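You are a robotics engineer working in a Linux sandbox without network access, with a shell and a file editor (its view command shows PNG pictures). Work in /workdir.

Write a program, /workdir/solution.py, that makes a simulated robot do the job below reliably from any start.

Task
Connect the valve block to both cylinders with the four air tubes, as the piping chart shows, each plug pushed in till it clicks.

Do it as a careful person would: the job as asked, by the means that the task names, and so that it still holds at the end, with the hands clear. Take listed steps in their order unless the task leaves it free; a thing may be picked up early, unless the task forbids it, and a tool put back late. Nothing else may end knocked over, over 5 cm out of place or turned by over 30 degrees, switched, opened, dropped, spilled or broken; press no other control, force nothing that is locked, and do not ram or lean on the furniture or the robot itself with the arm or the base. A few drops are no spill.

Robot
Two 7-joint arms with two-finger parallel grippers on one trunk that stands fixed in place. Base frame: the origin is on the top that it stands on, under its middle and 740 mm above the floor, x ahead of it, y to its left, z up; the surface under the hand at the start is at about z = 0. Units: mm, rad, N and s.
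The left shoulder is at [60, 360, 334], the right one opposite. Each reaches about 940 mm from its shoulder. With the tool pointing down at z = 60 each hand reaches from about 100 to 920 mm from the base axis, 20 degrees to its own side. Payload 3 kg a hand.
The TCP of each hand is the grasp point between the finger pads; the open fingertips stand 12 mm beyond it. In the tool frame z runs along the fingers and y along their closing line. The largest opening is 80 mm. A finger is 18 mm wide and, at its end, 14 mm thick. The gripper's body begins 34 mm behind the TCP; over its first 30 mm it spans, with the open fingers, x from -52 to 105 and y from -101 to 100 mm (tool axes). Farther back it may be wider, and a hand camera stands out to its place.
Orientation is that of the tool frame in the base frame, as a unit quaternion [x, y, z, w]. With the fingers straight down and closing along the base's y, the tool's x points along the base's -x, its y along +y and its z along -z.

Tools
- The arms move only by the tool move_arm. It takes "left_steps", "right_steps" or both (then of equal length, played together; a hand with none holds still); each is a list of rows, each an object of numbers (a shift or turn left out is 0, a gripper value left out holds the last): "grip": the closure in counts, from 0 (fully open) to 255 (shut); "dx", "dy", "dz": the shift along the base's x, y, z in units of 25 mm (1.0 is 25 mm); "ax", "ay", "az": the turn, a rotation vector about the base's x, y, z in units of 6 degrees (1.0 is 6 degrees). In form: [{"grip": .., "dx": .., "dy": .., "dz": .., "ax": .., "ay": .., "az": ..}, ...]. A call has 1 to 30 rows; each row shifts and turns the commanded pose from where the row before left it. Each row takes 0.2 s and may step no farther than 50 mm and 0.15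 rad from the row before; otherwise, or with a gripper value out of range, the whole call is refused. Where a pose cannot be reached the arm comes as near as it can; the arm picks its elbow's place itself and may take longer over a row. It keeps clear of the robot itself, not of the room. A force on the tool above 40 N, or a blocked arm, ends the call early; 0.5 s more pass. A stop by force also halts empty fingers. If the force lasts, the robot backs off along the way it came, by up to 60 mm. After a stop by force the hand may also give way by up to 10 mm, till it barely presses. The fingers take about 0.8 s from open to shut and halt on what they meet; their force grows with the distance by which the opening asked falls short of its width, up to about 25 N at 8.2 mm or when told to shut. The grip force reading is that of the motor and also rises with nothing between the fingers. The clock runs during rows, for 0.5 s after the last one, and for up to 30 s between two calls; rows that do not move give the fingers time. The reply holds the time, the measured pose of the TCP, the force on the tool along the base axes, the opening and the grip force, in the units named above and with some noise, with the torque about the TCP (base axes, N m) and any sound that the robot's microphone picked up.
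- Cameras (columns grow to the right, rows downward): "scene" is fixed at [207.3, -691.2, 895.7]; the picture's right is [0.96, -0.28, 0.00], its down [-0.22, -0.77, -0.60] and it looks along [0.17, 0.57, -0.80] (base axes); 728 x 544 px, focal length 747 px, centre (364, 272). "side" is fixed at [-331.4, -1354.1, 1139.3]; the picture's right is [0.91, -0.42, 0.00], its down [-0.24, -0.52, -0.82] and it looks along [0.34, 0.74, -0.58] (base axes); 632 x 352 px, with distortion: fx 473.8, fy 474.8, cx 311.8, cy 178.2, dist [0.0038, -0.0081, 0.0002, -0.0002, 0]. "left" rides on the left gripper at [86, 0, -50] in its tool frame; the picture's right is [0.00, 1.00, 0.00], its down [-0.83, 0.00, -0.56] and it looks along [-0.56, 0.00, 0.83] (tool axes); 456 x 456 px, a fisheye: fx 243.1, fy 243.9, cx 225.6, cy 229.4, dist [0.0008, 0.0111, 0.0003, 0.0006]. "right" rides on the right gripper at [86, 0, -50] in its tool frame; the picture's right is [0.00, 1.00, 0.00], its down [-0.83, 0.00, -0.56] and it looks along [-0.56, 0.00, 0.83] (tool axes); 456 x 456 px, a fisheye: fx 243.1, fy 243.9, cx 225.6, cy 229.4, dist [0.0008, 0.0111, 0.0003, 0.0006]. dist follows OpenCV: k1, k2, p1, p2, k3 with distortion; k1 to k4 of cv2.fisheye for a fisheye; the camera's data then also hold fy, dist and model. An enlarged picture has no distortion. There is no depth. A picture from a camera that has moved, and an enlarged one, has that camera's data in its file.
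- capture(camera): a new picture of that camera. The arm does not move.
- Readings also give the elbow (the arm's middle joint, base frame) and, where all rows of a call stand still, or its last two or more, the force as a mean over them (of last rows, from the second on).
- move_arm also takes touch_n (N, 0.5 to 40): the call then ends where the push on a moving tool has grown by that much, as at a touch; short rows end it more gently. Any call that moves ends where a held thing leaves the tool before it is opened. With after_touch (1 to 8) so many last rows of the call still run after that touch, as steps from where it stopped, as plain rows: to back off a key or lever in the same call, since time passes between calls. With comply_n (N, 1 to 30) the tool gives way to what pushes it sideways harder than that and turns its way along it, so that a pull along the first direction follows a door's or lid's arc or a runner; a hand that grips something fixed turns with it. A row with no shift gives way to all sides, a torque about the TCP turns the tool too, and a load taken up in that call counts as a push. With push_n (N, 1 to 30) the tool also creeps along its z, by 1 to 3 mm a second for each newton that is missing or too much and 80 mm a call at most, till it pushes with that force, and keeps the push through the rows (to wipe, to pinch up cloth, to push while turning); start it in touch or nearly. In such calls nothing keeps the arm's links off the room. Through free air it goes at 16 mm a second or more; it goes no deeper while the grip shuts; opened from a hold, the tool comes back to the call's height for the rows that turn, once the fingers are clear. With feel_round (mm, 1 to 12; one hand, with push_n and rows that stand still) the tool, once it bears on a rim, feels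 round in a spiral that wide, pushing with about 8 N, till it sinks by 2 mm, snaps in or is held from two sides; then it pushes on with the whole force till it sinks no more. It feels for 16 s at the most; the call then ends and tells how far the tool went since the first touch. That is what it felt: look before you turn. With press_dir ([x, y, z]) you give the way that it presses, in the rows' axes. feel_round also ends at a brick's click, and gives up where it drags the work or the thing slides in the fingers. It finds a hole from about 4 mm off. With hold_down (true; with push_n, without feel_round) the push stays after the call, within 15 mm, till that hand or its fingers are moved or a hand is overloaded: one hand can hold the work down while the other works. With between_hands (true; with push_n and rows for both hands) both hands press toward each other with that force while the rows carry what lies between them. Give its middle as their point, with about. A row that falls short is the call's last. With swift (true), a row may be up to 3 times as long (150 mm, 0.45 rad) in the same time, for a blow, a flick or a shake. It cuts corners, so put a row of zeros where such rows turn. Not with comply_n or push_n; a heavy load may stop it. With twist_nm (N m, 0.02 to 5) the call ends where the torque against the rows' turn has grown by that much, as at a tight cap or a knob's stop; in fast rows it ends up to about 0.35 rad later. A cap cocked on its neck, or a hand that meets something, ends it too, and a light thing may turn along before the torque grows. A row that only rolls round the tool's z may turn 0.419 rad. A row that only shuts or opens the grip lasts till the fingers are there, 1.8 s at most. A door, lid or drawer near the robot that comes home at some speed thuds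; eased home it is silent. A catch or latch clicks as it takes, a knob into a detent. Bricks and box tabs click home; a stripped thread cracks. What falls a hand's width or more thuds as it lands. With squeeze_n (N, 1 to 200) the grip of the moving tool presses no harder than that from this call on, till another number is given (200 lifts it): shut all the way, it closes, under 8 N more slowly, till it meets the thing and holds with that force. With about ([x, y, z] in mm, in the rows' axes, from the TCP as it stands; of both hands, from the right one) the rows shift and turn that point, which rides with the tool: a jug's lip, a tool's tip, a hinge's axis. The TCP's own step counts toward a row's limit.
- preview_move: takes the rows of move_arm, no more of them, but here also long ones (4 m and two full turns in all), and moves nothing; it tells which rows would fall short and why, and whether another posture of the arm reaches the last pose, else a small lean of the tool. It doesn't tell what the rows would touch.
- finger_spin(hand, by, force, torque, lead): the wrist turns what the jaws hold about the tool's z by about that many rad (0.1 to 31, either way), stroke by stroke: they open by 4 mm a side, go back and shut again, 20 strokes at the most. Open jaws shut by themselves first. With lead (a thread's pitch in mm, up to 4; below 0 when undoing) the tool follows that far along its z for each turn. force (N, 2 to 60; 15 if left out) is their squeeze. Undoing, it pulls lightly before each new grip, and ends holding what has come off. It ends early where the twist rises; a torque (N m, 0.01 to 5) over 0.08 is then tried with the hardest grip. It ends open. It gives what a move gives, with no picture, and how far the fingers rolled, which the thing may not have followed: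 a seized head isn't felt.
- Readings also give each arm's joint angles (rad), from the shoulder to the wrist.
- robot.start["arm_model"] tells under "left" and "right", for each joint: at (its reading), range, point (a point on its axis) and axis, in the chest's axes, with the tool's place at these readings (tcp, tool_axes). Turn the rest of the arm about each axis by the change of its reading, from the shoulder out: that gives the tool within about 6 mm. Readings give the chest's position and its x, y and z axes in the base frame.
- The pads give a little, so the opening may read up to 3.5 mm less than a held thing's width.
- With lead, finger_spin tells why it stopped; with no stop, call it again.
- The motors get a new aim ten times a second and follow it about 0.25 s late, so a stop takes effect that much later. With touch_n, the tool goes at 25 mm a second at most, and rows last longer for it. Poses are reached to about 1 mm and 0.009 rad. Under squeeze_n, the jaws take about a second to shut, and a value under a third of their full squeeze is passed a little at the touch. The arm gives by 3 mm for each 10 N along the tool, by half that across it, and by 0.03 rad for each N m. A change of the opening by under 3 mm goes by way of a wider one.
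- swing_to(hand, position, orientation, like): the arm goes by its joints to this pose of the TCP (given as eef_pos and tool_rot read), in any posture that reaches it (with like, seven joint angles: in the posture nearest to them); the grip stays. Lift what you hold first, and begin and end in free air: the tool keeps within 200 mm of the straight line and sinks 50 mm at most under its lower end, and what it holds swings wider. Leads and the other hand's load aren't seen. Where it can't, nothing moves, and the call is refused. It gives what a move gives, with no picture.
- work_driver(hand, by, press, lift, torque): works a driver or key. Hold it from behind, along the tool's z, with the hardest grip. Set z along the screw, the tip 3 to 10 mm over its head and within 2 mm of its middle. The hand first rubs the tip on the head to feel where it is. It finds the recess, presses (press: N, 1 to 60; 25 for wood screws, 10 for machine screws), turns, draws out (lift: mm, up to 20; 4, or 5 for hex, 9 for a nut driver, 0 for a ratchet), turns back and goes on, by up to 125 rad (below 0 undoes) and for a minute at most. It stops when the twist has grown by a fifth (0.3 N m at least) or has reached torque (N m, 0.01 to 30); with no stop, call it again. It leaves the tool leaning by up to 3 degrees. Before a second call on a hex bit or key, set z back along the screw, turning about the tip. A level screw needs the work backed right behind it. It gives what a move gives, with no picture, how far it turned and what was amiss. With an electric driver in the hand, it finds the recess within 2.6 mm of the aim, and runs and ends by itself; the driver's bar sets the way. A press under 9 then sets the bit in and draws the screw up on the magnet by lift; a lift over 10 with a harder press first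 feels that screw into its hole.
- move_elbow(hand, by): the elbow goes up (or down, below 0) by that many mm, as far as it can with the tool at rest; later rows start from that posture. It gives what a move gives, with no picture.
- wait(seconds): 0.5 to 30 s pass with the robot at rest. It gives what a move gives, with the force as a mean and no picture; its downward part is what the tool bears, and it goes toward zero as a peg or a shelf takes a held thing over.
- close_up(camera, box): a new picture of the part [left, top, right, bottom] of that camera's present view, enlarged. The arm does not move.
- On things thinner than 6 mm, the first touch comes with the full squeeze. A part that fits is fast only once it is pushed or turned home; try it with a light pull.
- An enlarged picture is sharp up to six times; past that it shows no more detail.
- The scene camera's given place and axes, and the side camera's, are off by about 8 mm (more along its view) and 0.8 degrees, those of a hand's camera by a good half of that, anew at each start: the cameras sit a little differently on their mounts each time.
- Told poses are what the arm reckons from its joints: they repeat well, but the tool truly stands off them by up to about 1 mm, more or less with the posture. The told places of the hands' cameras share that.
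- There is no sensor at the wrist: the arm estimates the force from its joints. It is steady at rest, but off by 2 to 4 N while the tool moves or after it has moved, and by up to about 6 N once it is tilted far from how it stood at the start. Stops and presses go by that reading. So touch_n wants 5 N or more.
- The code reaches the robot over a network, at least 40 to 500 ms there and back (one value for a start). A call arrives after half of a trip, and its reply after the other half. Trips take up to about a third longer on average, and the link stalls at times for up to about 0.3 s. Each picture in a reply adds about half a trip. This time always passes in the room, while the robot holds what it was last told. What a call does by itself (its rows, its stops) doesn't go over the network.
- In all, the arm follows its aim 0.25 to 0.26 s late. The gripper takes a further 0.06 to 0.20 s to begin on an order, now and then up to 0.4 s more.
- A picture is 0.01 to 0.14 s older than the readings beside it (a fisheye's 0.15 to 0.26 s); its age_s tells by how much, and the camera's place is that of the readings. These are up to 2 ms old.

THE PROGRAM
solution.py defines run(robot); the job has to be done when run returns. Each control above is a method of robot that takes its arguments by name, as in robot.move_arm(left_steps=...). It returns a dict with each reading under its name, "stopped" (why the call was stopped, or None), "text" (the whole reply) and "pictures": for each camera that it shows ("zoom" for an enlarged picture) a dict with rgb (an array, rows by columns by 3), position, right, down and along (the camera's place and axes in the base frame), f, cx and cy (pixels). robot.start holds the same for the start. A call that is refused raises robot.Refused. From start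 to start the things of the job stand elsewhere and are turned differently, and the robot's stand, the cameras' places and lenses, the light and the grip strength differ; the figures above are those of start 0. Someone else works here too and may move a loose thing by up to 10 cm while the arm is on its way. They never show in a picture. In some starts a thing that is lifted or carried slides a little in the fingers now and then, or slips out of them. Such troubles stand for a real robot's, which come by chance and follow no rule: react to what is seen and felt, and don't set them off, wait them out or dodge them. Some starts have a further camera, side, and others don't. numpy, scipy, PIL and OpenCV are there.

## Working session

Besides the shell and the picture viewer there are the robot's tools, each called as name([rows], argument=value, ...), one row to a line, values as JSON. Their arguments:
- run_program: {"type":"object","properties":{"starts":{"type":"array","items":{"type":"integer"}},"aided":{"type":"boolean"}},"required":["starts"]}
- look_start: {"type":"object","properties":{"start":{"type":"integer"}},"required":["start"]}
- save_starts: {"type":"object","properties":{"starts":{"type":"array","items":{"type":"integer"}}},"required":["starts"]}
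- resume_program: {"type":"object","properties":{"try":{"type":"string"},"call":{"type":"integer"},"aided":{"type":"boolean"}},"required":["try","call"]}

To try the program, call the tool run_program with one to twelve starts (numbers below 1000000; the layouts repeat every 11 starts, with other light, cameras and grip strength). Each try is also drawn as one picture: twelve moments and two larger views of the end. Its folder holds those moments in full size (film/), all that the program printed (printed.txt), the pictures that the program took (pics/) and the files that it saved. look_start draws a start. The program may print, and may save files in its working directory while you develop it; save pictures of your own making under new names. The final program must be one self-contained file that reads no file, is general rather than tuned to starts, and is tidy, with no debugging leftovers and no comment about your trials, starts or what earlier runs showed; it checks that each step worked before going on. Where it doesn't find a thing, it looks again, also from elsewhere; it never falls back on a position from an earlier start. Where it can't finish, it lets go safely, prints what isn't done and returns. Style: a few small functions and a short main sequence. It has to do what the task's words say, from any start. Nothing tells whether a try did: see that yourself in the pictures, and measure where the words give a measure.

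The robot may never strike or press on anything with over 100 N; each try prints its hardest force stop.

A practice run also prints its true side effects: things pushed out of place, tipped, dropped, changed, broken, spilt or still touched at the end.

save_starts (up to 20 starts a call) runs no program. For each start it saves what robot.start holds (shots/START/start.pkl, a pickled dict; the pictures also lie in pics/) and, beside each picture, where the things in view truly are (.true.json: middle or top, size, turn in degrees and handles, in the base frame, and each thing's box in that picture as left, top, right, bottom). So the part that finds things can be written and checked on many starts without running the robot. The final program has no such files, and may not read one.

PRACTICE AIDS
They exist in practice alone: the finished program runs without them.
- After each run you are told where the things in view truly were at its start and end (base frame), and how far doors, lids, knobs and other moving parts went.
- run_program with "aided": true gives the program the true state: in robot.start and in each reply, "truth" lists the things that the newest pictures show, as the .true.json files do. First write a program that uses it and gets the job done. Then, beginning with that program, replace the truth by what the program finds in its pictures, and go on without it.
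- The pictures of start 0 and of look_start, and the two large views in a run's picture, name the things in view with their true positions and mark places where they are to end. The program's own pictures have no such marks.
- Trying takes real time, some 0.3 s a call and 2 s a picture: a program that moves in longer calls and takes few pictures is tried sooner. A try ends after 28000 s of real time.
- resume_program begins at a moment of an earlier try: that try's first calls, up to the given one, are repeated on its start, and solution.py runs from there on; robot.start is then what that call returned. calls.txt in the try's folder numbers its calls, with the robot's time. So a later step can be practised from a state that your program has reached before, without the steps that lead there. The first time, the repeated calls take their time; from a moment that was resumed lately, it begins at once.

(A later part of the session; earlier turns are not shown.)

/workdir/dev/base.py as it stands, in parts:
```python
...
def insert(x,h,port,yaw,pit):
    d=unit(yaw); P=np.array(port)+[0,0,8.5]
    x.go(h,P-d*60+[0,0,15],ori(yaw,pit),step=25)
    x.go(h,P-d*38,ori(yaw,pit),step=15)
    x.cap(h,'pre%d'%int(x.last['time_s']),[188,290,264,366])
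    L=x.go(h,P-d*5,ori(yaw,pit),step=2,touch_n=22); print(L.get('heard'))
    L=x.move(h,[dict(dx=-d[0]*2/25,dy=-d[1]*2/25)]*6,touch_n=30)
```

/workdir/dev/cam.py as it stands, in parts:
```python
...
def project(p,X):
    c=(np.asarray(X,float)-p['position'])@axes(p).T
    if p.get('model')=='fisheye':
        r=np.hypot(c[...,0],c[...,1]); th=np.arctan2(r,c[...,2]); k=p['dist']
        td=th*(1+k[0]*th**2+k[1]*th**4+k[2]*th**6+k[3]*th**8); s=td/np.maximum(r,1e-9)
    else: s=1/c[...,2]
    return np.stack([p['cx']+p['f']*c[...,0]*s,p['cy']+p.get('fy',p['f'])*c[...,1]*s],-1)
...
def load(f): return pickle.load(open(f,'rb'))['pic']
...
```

```bash
cd /workdir; ls; ls dev; cat dev/base.py; cat dev/cam.py; cat dev/e9.py
```

```text
dev
mont.py
pics
runs
shots
solution.py
start0
v
base.py
cam.py
e1.py
e2.py
e3.py
e4.py
e5.py
e6.py
e7.py
e8.py
e9.py
fk.py
import time, pickle, math
import numpy as np, cv2
from scipy.spatial.transform import Rotation as Rot
np.set_printoptions(precision=2, suppress=True, linewidth=160)
class X:
    def __init__(s, robot):
        s.r=robot; s.last=robot.start; s.n=0
        s.cmd={h:s.pose(h) for h in ('left','right')}
    def pose(s,h):
        return np.array(s.last[h+'_eef_pos'],float), Rot.from_quat(s.last[h+'_tool_rot'])
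    def rows(s,h,p,R,step=45,ang=0.14,grip=None):
        p0,R0=s.pose(h)
        d=np.array(p,float)-p0; w=(R*R0.inv()).as_rotvec()
        n=max(1,int(np.ceil(max(np.linalg.norm(d)/step,np.linalg.norm(w)/ang))))
        d=d/n/25; w=w/n/np.radians(6)
        row=dict(dx=d[0],dy=d[1],dz=d[2],ax=w[0],ay=w[1],az=w[2])
        row={k:float(v) for k,v in row.items()}
        if grip is not None: row['grip']=grip
        return [dict(row) for _ in range(n)]
    def move(s,h,rows,**kw):
        t=time.time()
        for i in range(0,len(rows),30):
            s.last=s.r.move_arm(**{h+'_steps':rows[i:i+30]},**kw)
            if s.last['stopped']: break
        L=s.last
        print(h,'t',L['time_s'],'p',L[h+'_eef_pos'],'F',L[h+'_ft_force'],'op',L[h+'_opening'],'stop',L['stopped'],'pics',list(L.get('pictures',{})),'real %.1f'%(time.time()-t))
        return L
    def go(s,h,p,R,step=45,ang=0.14,grip=None,**kw):
        return s.move(h,s.rows(h,p,R,step,ang,grip),**kw)
    def cap(s,c,name=None,box=None):
        t=time.time()
        r=s.r.capture(camera=c) if box is None else s.r.close_up(camera=c,box=box)
        pic=r['pictures']['zoom' if box is not None else c]
        if name:
            pickle.dump(dict(pic=pic,state={k:v for k,v in r.items() if k!='pictures'},last={k:v for k,v in s.last.items() if k!='pictures'}),open(name+'.pkl','wb'))
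            cv2.imwrite(name+'.png',pic['rgb'][...,::-1])
        print('cap',c,name,pic['rgb'].shape,'real %.1f'%(time.time()-t))
        return pic
DOWN=Rot.from_quat([0,1,0,0])
def ori(yaw=0,pitch=0,roll=0):
    return Rot.from_euler('z',yaw,degrees=True)*Rot.from_euler('x',roll,degrees=True)*Rot.from_euler('y',-pitch,degrees=True)*DOWN
def zoom(x,h,P,half,name):
    p,R=x.pose(h)
    pic=dict(x.r.start['pictures'][h]) if h in x.r.start.get('pictures',{}) else dict(f=243.1,fy=243.9,cx=225.6,cy=229.4,dist=[0.0008,0.0111,0.0003,0.0006],model='fisheye')
    pic['position']=p+R.apply([86,0,-50])
    pic['right']=R.apply([0,1,0]);pic['down']=R.apply([-0.83,0,-0.56]);pic['along']=R.apply([-0.56,0,0.83])
    u,v=project(pic,P)
    u=np.clip(u,half,455-half);v=np.clip(v,half,455-half)
    return x.cap(h,name,[int(u-half),int(v-half),int(u+half),int(v+half)])
def plugs(x,col=''):
    for t in x.last['truth']:
        if col+' tube plug' in t['name']: print('   ',t['name'],t['centre'],t['yaw'],t['tilt'])
def unit(yaw): return np.array([np.cos(np.radians(yaw)),np.sin(np.radians(yaw)),0])
def cnt(op): return int(round(255*(1-op/80)))
def find(x,col,near):
    T=x.last['truth']
    p=min((t for t in T if t['name']==col+' tube plug'),key=lambda t:np.linalg.norm(np.array(t['centre'][:2])-near))
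    c=np.array(p['centre'])
    return c
def top(x,h,name,y=0):
    x.go(h,[215,y,290],ori(0,-34)); return x.cap(h,name)
def park(x,h):
    s=1 if h=='left' else -1
    x.last=x.r.swing_to(hand=h,position=[200,s*720,400],orientation=list(ori(s*60).as_quat()))
    print('park',x.last['time_s'],x.last[h+'_joint angles'],x.last['stopped'])
def hub(x,h):
    x.last=x.r.swing_to(hand=h,position=[230,0,250],orientation=list(ori(0,20).as_quat()),like=[0.9,-0.1,0.3,2.7,-0.1,0.6,1.3])
    print('hub',x.last['time_s'],x.last[h+'_joint angles'],x.last['stopped'])
def grasp(x,h,g,yaw,pit,op=30,dz=1.0):
    x.go(h,[g[0],g[1],90],ori(yaw,pit),grip=cnt(op))
    x.go(h,[g[0],g[1],26],ori(yaw,pit))
    x.go(h,[g[0],g[1],8],ori(yaw,pit),step=3,touch_n=6)
    x.move(h,[dict(dz=dz/25)])
    x.move(h,[dict(grip=255)])
def insert(x,h,port,yaw,pit):
    d=unit(yaw); P=np.array(port)+[0,0,8.5]
    x.go(h,P-d*60+[0,0,15],ori(yaw,pit),step=25)
    x.go(h,P-d*38,ori(yaw,pit),step=15)
    x.cap(h,'pre%d'%int(x.last['time_s']),[188,290,264,366])
    L=x.go(h,P-d*5,ori(yaw,pit),step=2,touch_n=22); print(L.get('heard'))
    L=x.move(h,[dict(dx=-d[0]*2/25,dy=-d[1]*2/25)]*6,touch_n=30)
import numpy as np, cv2, pickle
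np.set_printoptions(precision=2, suppress=True, linewidth=160)
def axes(p): return np.array([p['right'],p['down'],p['along']],float)
def project(p,X):
    c=(np.asarray(X,float)-p['position'])@axes(p).T
    if p.get('model')=='fisheye':
        r=np.hypot(c[...,0],c[...,1]); th=np.arctan2(r,c[...,2]); k=p['dist']
        td=th*(1+k[0]*th**2+k[1]*th**4+k[2]*th**6+k[3]*th**8); s=td/np.maximum(r,1e-9)
    else: s=1/c[...,2]
    return np.stack([p['cx']+p['f']*c[...,0]*s,p['cy']+p.get('fy',p['f'])*c[...,1]*s],-1)
def ray(p,uv):
    uv=np.asarray(uv,float)
    x=(uv[...,0]-p['cx'])/p['f']; y=(uv[...,1]-p['cy'])/p.get('fy',p['f'])
    if p.get('model')=='fisheye':
        td=np.maximum(np.hypot(x,y),1e-9); th=td.copy(); k=p['dist']
        for _ in range(12): th=td/(1+k[0]*th**2+k[1]*th**4+k[2]*th**6+k[3]*th**8)
        d=np.stack([x/td*np.sin(th),y/td*np.sin(th),np.cos(th)],-1)
    else: d=np.stack([x,y,np.ones_like(x)],-1)
    d=d@axes(p); return d/np.linalg.norm(d,axis=-1,keepdims=True)
def tri(obs):
    A=np.zeros((3,3));b=np.zeros(3)
    for p,uv in obs:
        d=ray(p,uv);M=np.eye(3)-np.outer(d,d);A+=M;b+=M@p['position']
    X=np.linalg.solve(A,b)
    return X,[np.round(project(p,X)-uv,1) for p,uv in obs]
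def hit(p,uv,z):
    d=ray(p,uv); return p['position']+d*((z-p['position'][2])/d[...,2])[...,None]
def load(f): return pickle.load(open(f,'rb'))['pic']
def ortho(p,z,x0,x1,y0,y1,res):
    xs=np.arange(x1,x0,-res); ys=np.arange(y1,y0,-res)
    Y,X=np.meshgrid(ys,xs); uv=project(p,np.stack([X,Y,np.full_like(X,z)],-1)).astype(np.float32)
    return cv2.remap(p['rgb'],uv[...,0],uv[...,1],cv2.INTER_CUBIC)
PARKQ=[-1.05,-0.2,0,2.1,0,1.24,0]
def park(x,h):
    s=1 if h=='left' else -1
    x.last=x.r.swing_to(hand=h,position=[310,s*790,400],orientation=list(ori(s*60).as_quat()),like=PARKQ)
    print('park',x.last['time_s'],x.last[h+'_joint angles'],x.last['stopped'])
def hub(x,h):
    x.last=x.r.swing_to(hand=h,position=[210,0,320],orientation=list(ori(0,-15).as_quat()),like=[1.0,-0.1,0.1,2.3,0,1.0,1.1])
    print('hub',x.last['time_s'],x.last[h+'_joint angles'],x.last['stopped'])
def run(robot):
    x=X(robot)
    for h in ('right','left'):
        p,R=x.pose(h); x.go(h,[p[0]-60,p[1],420],R)
    park(x,'right')
    for h in ('left','right'):
        hub(x,h); k=h[0]
        x.cap(h,k+'_top')
        for i,b in enumerate([[25,75,225,275],[127,75,327,275],[226,75,426,275]]): x.cap(h,k+'_z%d'%i,b)
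        pickle.dump(x.r.capture(camera='scene')['truth'],open(k+'_truth.pkl','wb'))
        s=1 if h=='left' else -1
        for i,(p,yaw,pit) in enumerate([([230,-70,190],0,0),([250,20,130],-35,0),([250,-70,110],0,20),([250,-120,130],35,0)]):
            x.go(h,p,ori(yaw,pit)); x.move(h,[{}]); x.cap(h,k+'_c%d'%i)
        x.cap(h,k+'_f',[128,260,328,400])
        x.go(h,[230,-70,200],ori(0,0))
        x.go(h,[210,0,320],ori(0,-15))
        if h=='left': park(x,h)
```

```bash
cd /workdir; ls runs; ls runs/012_start1; cat mont.py; cat dev/fk.py; cat dev/e7.py
```

```text
002_start1
003_start7
004_start7
005_start7
006_start7
007_start7
008_start7
009_start7
010_start7
011_start0
012_start1
012_start10
012_start2
012_start3
012_start4
012_start5
012_start6
012_start7
012_start8
012_start9
calls.txt
film
film.png
l_c0.pkl
l_c0.png
l_c1.pkl
l_c1.png
l_c2.pkl
l_c2.png
l_c3.pkl
l_c3.png
l_f.pkl
l_f.png
l_top.pkl
l_top.png
l_truth.pkl
l_z0.pkl
l_z0.png
l_z1.pkl
l_z1.png
l_z2.pkl
l_z2.png
pics
printed.txt
r_c0.pkl
r_c0.png
r_c1.pkl
r_c1.png
r_c2.pkl
r_c2.png
r_c3.pkl
r_c3.png
r_f.pkl
r_f.png
r_top.pkl
r_top.png
r_truth.pkl
r_z0.pkl
r_z0.png
r_z1.pkl
r_z1.png
r_z2.pkl
r_z2.png
solution.py
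import sys,cv2,numpy as np
out=sys.argv[1]; cols=int(sys.argv[2]); sc=float(sys.argv[3]); fs=sys.argv[4:]
ims=[]
for f in fs:
    i=cv2.imread(f)
    if i is None: print('missing',f); continue
    if i.shape[0]==i.shape[1]==456: i=cv2.rotate(i,cv2.ROTATE_180)
    i=cv2.resize(i,None,fx=sc,fy=sc,interpolation=cv2.INTER_CUBIC if sc>1 else cv2.INTER_AREA)
    cv2.putText(i,f.split('/')[-1][:-4],(4,14),0,0.5,(0,255,255),1); ims.append(i)
H=max(i.shape[0] for i in ims);W=max(i.shape[1] for i in ims)
rows=(len(ims)+cols-1)//cols
M=np.zeros((rows*H,cols*W,3),np.uint8)
for k,i in enumerate(ims): M[k//cols*H:k//cols*H+i.shape[0],k%cols*W:k%cols*W+i.shape[1]]=i
cv2.imwrite(out,M)
import numpy as np, pickle
from scipy.spatial.transform import Rotation as Rot
def fk(m,q):
    p=np.array(m['tcp'],float); R=Rot.from_matrix(np.array(m['tool_axes']).T)
    for i in range(6,-1,-1):
        T=Rot.from_rotvec(np.array(m['axis'][i])*(q[i]-m['at'][i])); o=np.array(m['point'][i])
        p=o+T.apply(p-o); R=T*R
    return p+[0,0,334],R
def run(robot):
    x=X(robot)
    x.move('right',[dict(dx=-6/25)])
    x.move('right',[dict(grip=cnt(26))])
    x.go('right',x.pose('right')[0]+[-15,0,70],ori(0,15))
    top(x,'right','t1'); plugs(x,'blue')
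    park(x,'right'); hub(x,'left')
    top(x,'left','t2'); plugs(x,'blue')
    c=find(x,'blue',[129,-229]); print([t for t in x.last['truth'] if t['name']=='blue air tube'])
    x.cap('left','t2z',[40,60,240,260])
    yaw=-100
    x.go('left',[200,-100,150],ori(-60,20))
    grasp(x,'left',c-unit(yaw)*5,yaw,20)
    x.cap('left','g',[188,290,264,366])
    x.go('left',x.pose('left')[0]+[0,0,60],ori(yaw,20),step=20)
    x.go('left',[220,-120,80],ori(-30,20),step=20)
    insert(x,'left',[324,-60,45],-1,20)
    x.move('left',[dict(grip=cnt(26))])
    x.go('left',x.pose('left')[0]+[-15,0,70],ori(0,20))
    top(x,'left','t3'); plugs(x,'blue')
    x.go('left',[230,-50,150],ori(-60,10))
    x.cap('left','t4')
```

```bash
cd /workdir; mkdir -p v; cat > dev/vo.py <<'E'
import sys; sys.path.insert(0,'dev')
from cam import *
def run_dir(i): return 'runs/011_start0' if i==0 else 'runs/012_start%d'%i
def mosaic(ps,z,x0=-80,x1=380,y0=-520,y1=380,res=1.0):
    xs=np.arange(x1,x0,-res); ys=np.arange(y1,y0,-res)
    Y,X=np.meshgrid(ys,xs); P=np.stack([X,Y,np.full_like(X,z)],-1)
    out=np.zeros(X.shape+(3,),np.uint8); best=np.full(X.shape,-1e9)
    for p in ps:
        uv=project(p,P).astype(np.float32)
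        m=np.minimum(np.minimum(uv[...,0],455-uv[...,0]),np.minimum(uv[...,1],455-uv[...,1]))
        im=cv2.remap(p['rgb'],uv[...,0],uv[...,1],cv2.INTER_CUBIC)
        k=(m>0)&(m>best); out[k]=im[k]; best[k]=m[k]
    return out
if __name__=='__main__':
    ims=[]
    for i in map(int,sys.argv[1:]):
        ps=[load(run_dir(i)+'/l_z%d.pkl'%k) for k in range(3)]
        m=mosaic(ps,5); cv2.putText(m,str(i),(5,25),0,1,(255,255,0),2); ims.append(m)
    while len(ims)%2: ims.append(ims[0]*0)
    M=np.vstack([np.hstack(ims[k:k+2]) for k in range(0,len(ims),2)])
    cv2.imwrite('v/o.png',M[...,::-1])
E
python dev/vo.py 0 1 2 3 4 5
```

```text
(no output)
```

View /workdir/v/o.png

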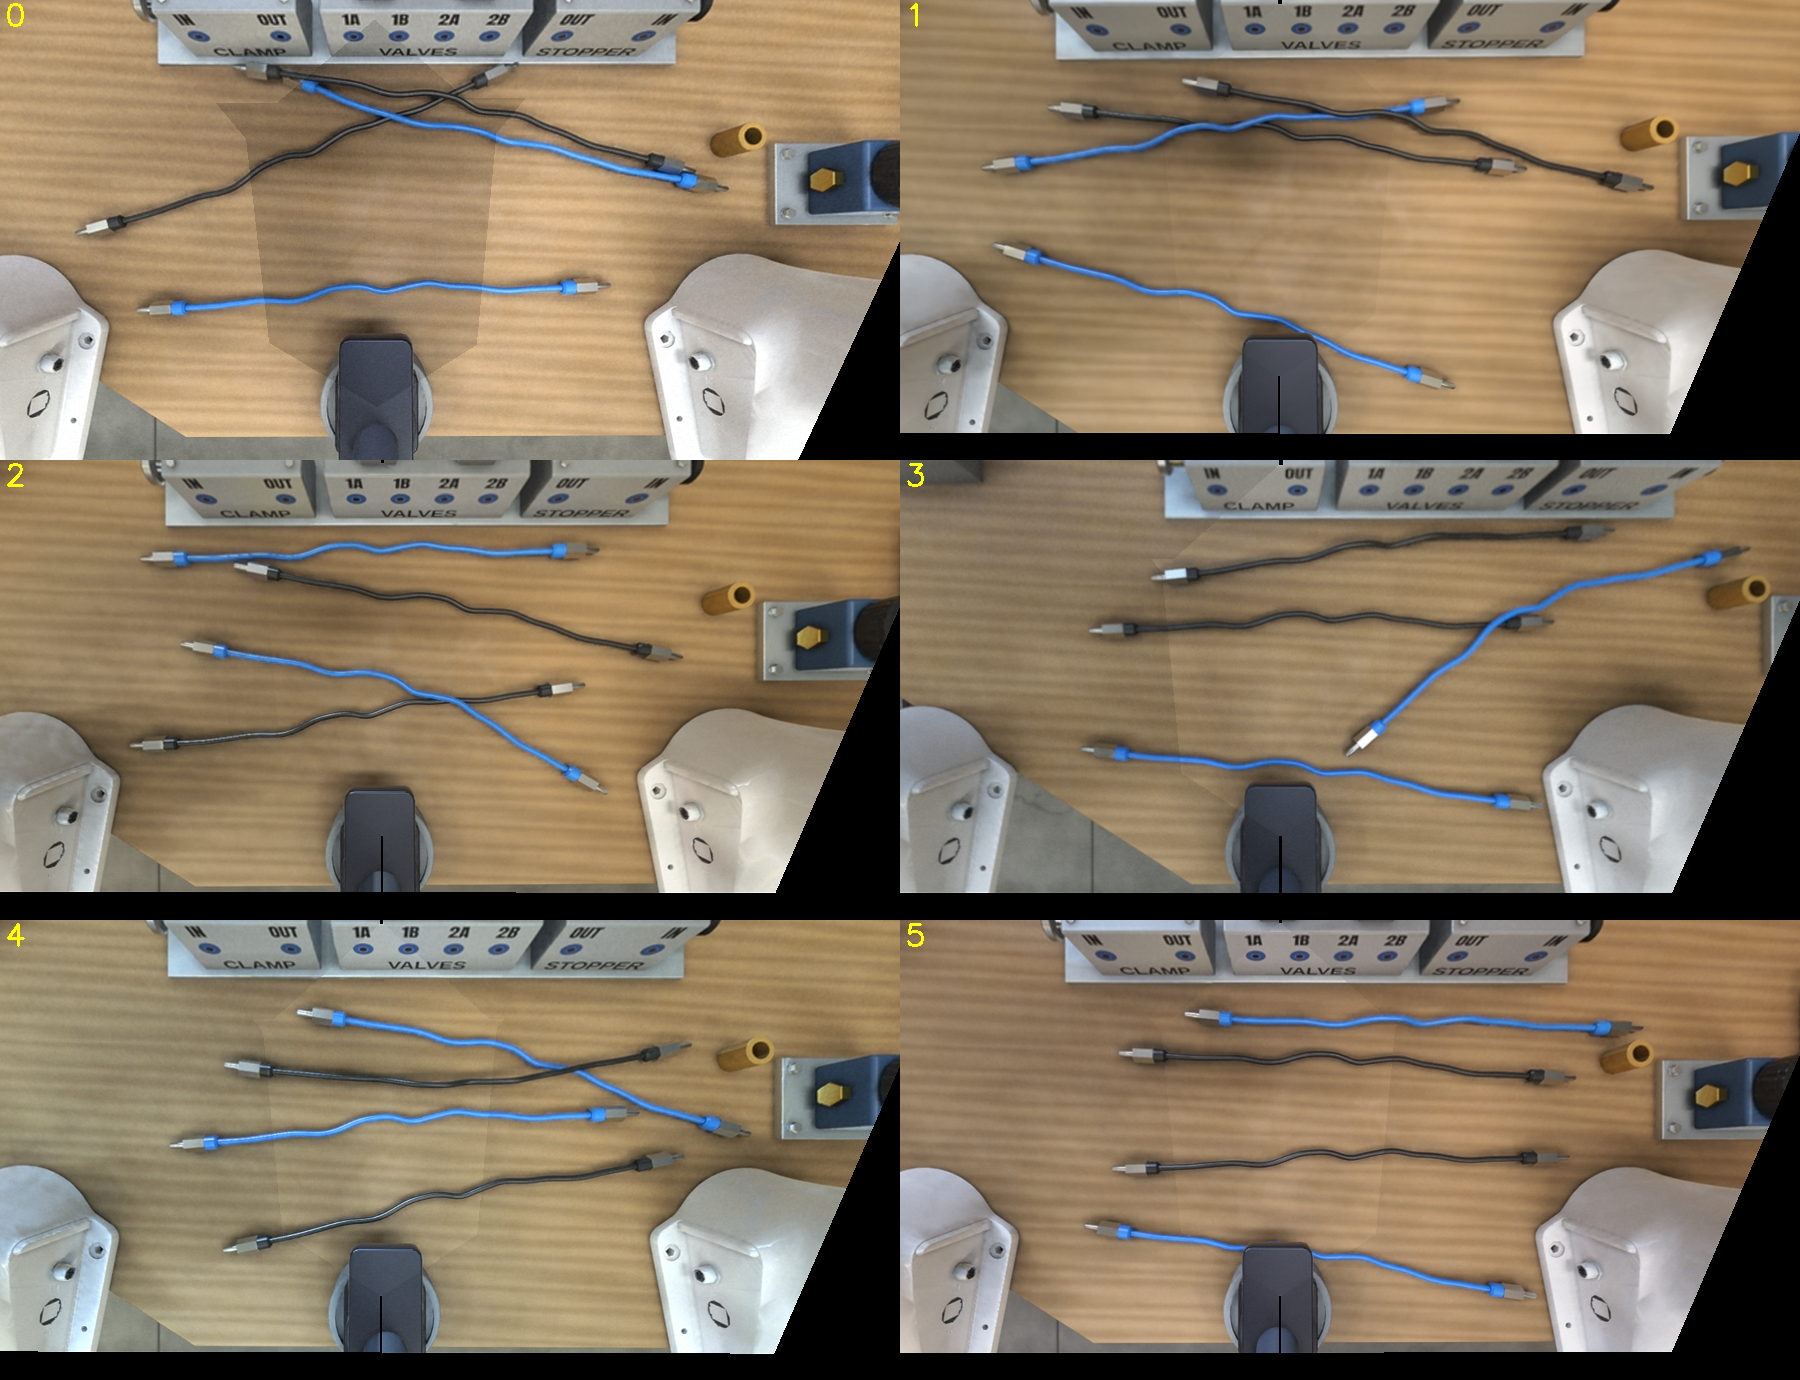

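```bash
cd /workdir; python dev/vo.py 6 7 8 9 10; ls runs/010_start7; ls runs/009_start7
```

```text
calls.txt
film
film.png
g.pkl
g.png
g2.pkl
g2.png
g3.pkl
g3.png
g5.pkl
g5.png
pics
printed.txt
solution.py
t3.pkl
t3.png
t4.pkl
t4.png
t5.pkl
t5.png
calls.txt
film
film.png
g.pkl
g.png
pics
pre98.pkl
pre98.png
printed.txt
solution.py
t1.pkl
t1.png
t2.pkl
t2.png
t2z.pkl
t2z.png
t3.pkl
t3.png
t4.pkl
t4.png
```

View /workdir/v/o.png

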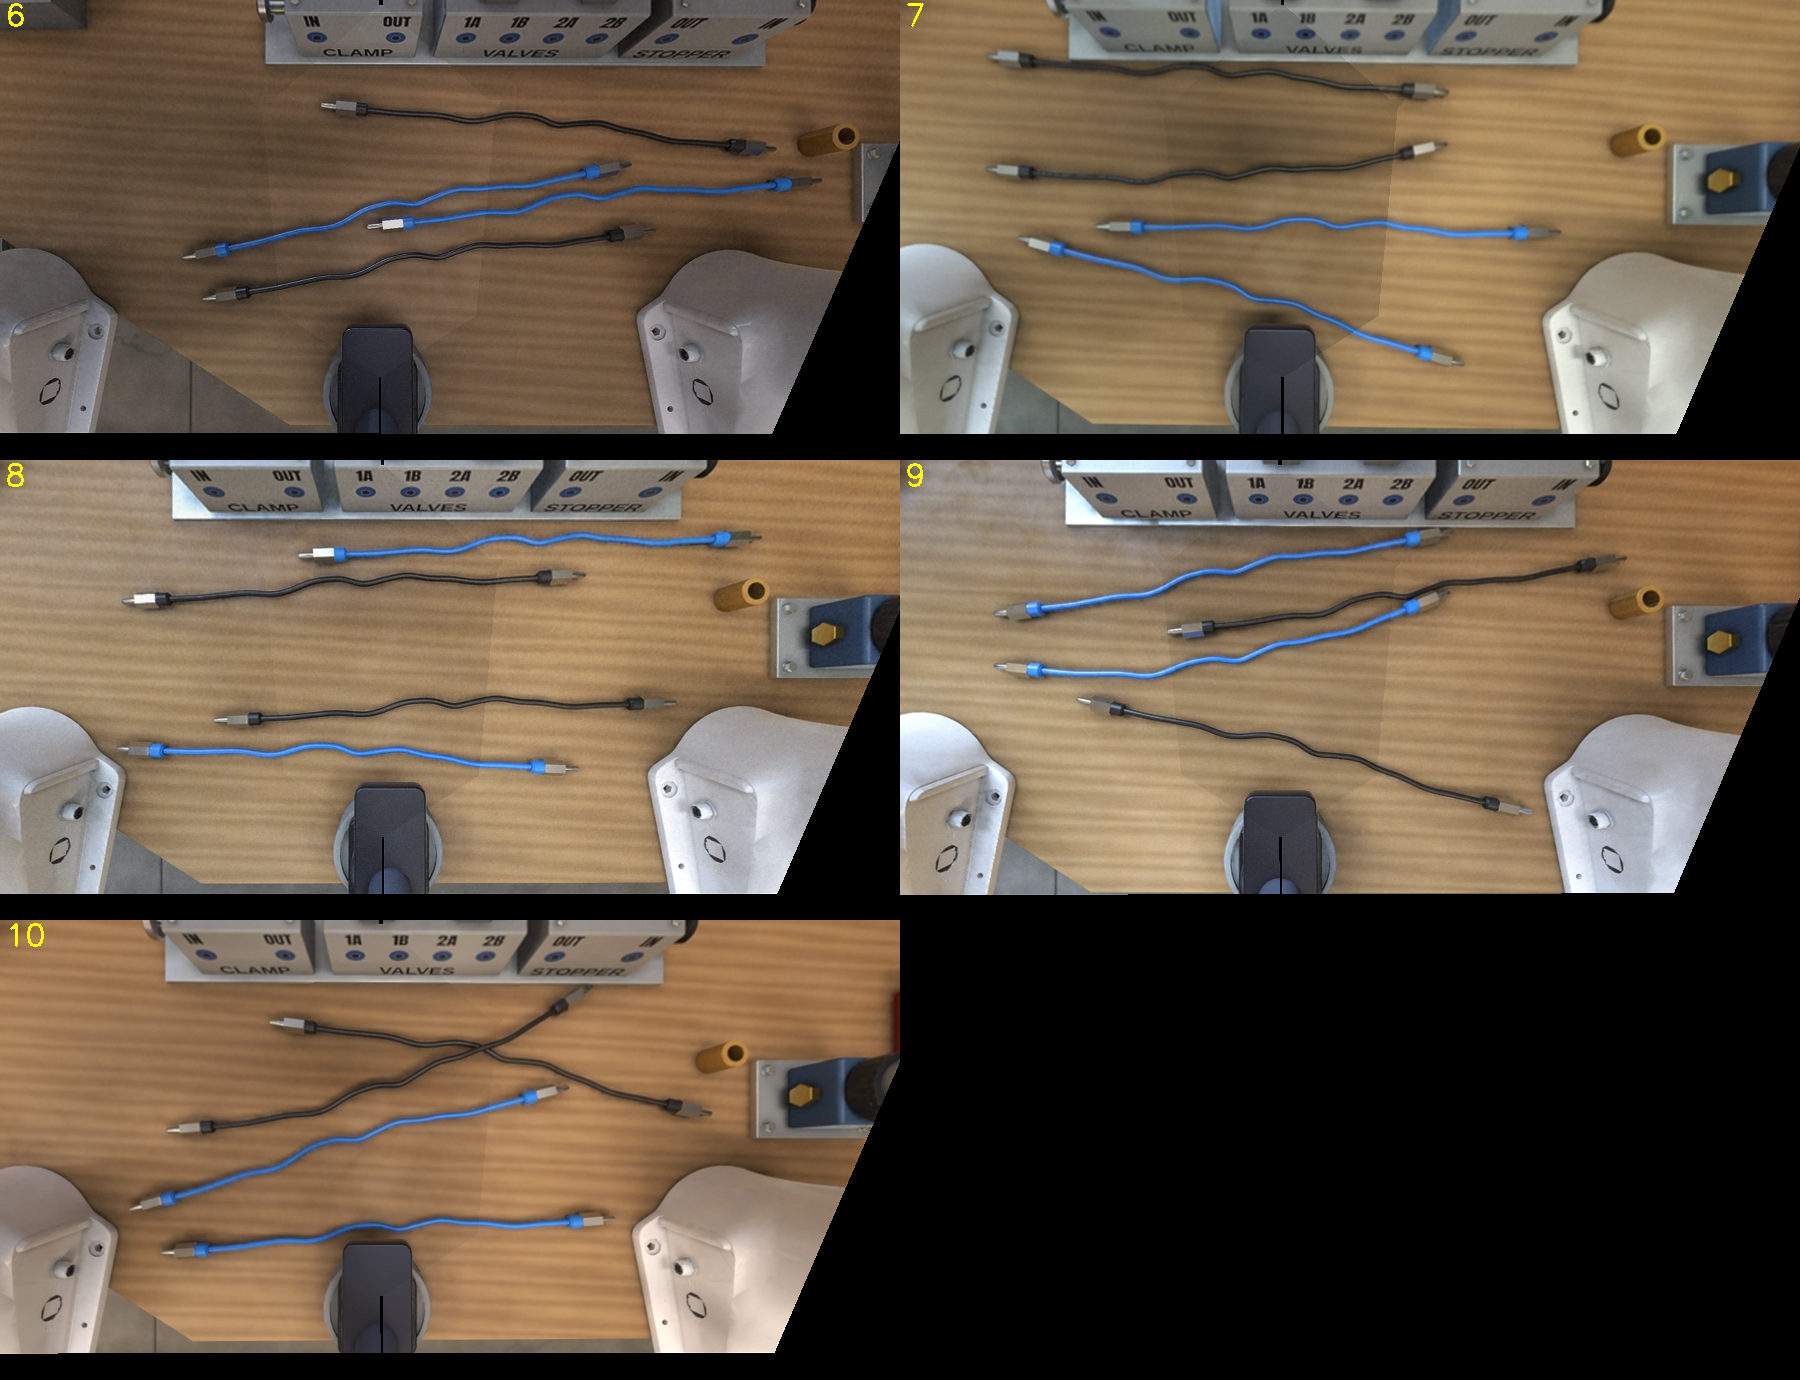

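```bash
cd /workdir; ls -l --time-style=full-iso runs/012_start*/l_top.png runs/012_start*/r_f.png | awk '{print $7,$9}' | sort | head -30; python mont.py v/m.png 4 0.9 runs/012_start6/l_c[0-3].png runs/012_start7/r_c[0-3].png; python - <<'E'
import pickle
d=pickle.load(open('runs/012_start6/l_c1.pkl','rb'))
print({k:v for k,v in d['pic'].items() if k!='rgb'}); print({k:v for k,v in d['state'].items() if k not in('truth','text')}); print(d['last']['text'])
d=pickle.load(open('runs/012_start6/l_z1.pkl','rb'))
print({k:v for k,v in d['pic'].items() if k!='rgb'})
for t in pickle.load(open('runs/012_start6/l_truth.pkl','rb')): print({k:v for k,v in t.items() if k not in ('box','corners')})
E
```

```text
09:31:52.315021724 runs/012_start8/l_top.png
09:31:55.443021584 runs/012_start6/l_top.png
09:31:55.627021576 runs/012_start7/l_top.png
09:31:58.155021462 runs/012_start1/l_top.png
09:32:20.455840307 runs/012_start4/l_top.png
09:32:24.299020288 runs/012_start5/l_top.png
09:32:24.759020267 runs/012_start3/l_top.png
09:32:27.327020152 runs/012_start10/l_top.png
09:32:50.711019102 runs/012_start9/l_top.png
09:32:54.247018943 runs/012_start2/l_top.png
09:33:04.211798332 runs/012_start7/r_f.png
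09:33:12.755018112 runs/012_start6/r_f.png
09:33:14.751018022 runs/012_start8/r_f.png
09:33:20.827017749 runs/012_start1/r_f.png
09:33:29.171017375 runs/012_start4/r_f.png
09:33:31.695017261 runs/012_start3/r_f.png
09:33:41.119016838 runs/012_start5/r_f.png
09:33:50.791016404 runs/012_start10/r_f.png
09:33:58.323016066 runs/012_start9/r_f.png
09:34:05.343015750 runs/012_start2/r_f.png
{'position': array([178.4,  69.8, 180.5]), 'right': array([0.5732, 0.8194, 0.0067]), 'down': array([ 0.672 , -0.4748,  0.5684]), 'along': array([ 0.4689, -0.3213, -0.8227]), 'f': 243.1, 'cx': 225.6, 'cy': 229.4, 'fy': 243.9, 'dist': array([0.0008, 0.0111, 0.0003, 0.0006]), 'model': 'fisheye', 'age_s': 0.2}
{'stopped': None, 'taken': ''}
time_s: 15.4
left_eef_pos: [249.8, 20.4, 130.5]
left_tool_rot: [0.3, 0.954, 0.003, 0.004]
left_ft_force: [-0.5, 0.1, -0.1]
left_mean force: [-0.42, -0.13, -0.16]
left_torque: [-0.04, -0.02, 0.06]
left_opening: 79.9
left_grip_force: 0.1
left_joint angles: [0.969, -0.047, 0.094, 2.765, -0.014, 0.422, 0.466]
left_elbow: [92.0, 300.2, 653.1]
right_eef_pos: [310.0, -790.2, 400.2]
right_tool_rot: [0.5, 0.866, -0.002, 0.0]
right_ft_force: [-0.9, -1.0, -0.9]
right_mean force: [-0.96, -1.02, -1.06]
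right_torque: [0.15, -0.04, -0.03]
right_opening: 79.9
right_grip_force: 0.0
right_joint angles: [-1.002, -0.194, -0.038, 2.112, -0.012, 1.222, 0.012]
right_elbow: [68.0, -378.0, 659.9]
left joints allow a turn about the tool's z of: [4.014, -1.571]
chest position: [-0.0, 0.1, 334.0]
chest axes: [[1.0, 0.0, 0.0], [0.0, 1.0, 0.0], [0.0, 0.0, 1.0]]
{'position': array([139.2,   0.4, 390.6]), 'right': array([2.e-03, 1.e+00, 3.e-04]), 'down': array([ 0.9435, -0.002 ,  0.3314]), 'along': array([ 3.314e-01, -4.000e-04, -9.435e-01]), 'f': 447.4, 'cx': 224.2, 'cy': 358.5, 'age_s': 0.178}
{'name': 'blue air tube', 'centre': [182.0, -218.0, 4.0], 'top_z': 7.0}
{'name': 'blue tube plug', 'centre': [156.0, -13.0, 7.0], 'size': [14.0, 16.0, 48.0], 'yaw': -80.0, 'tilt': 90, 'foot_top_z': [0.0, 14.0]}
{'name': 'blue tube plug', 'centre': [200.0, -424.0, 7.0], 'size': [14.0, 16.0, 48.0], 'yaw': -63.0, 'tilt': 90, 'foot_top_z': [0.0, 14.0]}
{'name': 'black air tube', 'centre': [120.0, -51.0, 4.0], 'top_z': 7.0}
{'name': 'black tube plug', 'centre': [84.0, 152.0, 7.0], 'size': [14.0, 16.0, 48.0], 'yaw': -77.0, 'tilt': 90, 'foot_top_z': [0.0, 14.0]}
{'name': 'black tube plug', 'centre': [148.0, -257.0, 7.0], 'size': [14.0, 16.0, 48.0], 'yaw': -60.0, 'tilt': 90, 'foot_top_z': [0.0, 14.0]}
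{'name': 'blue air tube', 'centre': [174.0, -29.0, 4.0], 'top_z': 7.0}
{'name': 'blue tube plug', 'centre': [127.0, 173.0, 7.0], 'size': [14.0, 16.0, 48.0], 'yaw': -74.0, 'tilt': 90, 'foot_top_z': [0.0, 14.0]}
{'name': 'blue tube plug', 'centre': [213.0, -232.0, 7.0], 'size': [14.0, 16.0, 48.0], 'yaw': -57.0, 'tilt': 90, 'foot_top_z': [0.0, 14.0]}
{'name': 'black air tube', 'centre': [259.0, -172.0, 4.0], 'top_z': 7.0}
{'name': 'black tube plug', 'centre': [274.0, 34.0, 7.0], 'size': [14.0, 16.0, 48.0], 'yaw': -92.0, 'tilt': 90, 'foot_top_z': [0.0, 14.0]}
{'name': 'black tube plug', 'centre': [236.0, -378.0, 7.0], 'size': [14.0, 16.0, 48.0], 'yaw': -74.0, 'tilt': 90, 'foot_top_z': [0.0, 14.0]}
{'name': 'filter bowl', 'centre': [200.0, -550.0, 111.0], 'size': [51.0, 51.0, 102.0], 'yaw': -90.0, 'tilt': 0, 'foot_top_z': [60.0, 162.0]}
{'name': 'baffle nut', 'centre': [200.0, -550.0, 106.0], 'size': [31.0, 31.0, 20.0], 'yaw': -90.0, 'tilt': 0, 'foot_top_z': [96.0, 116.0]}
{'name': 'bowl guard', 'centre': [200.0, -550.0, 97.0], 'size': [51.0, 51.0, 52.0], 'yaw': -90.0, 'tilt': 0, 'foot_top_z': [71.0, 123.0]}
{'name': 'scrap tray', 'centre': [260.0, -685.0, 13.0], 'size': [90.0, 110.0, 25.0], 'yaw': -90.0, 'tilt': 0, 'foot_top_z': [0.0, 25.0]}
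```

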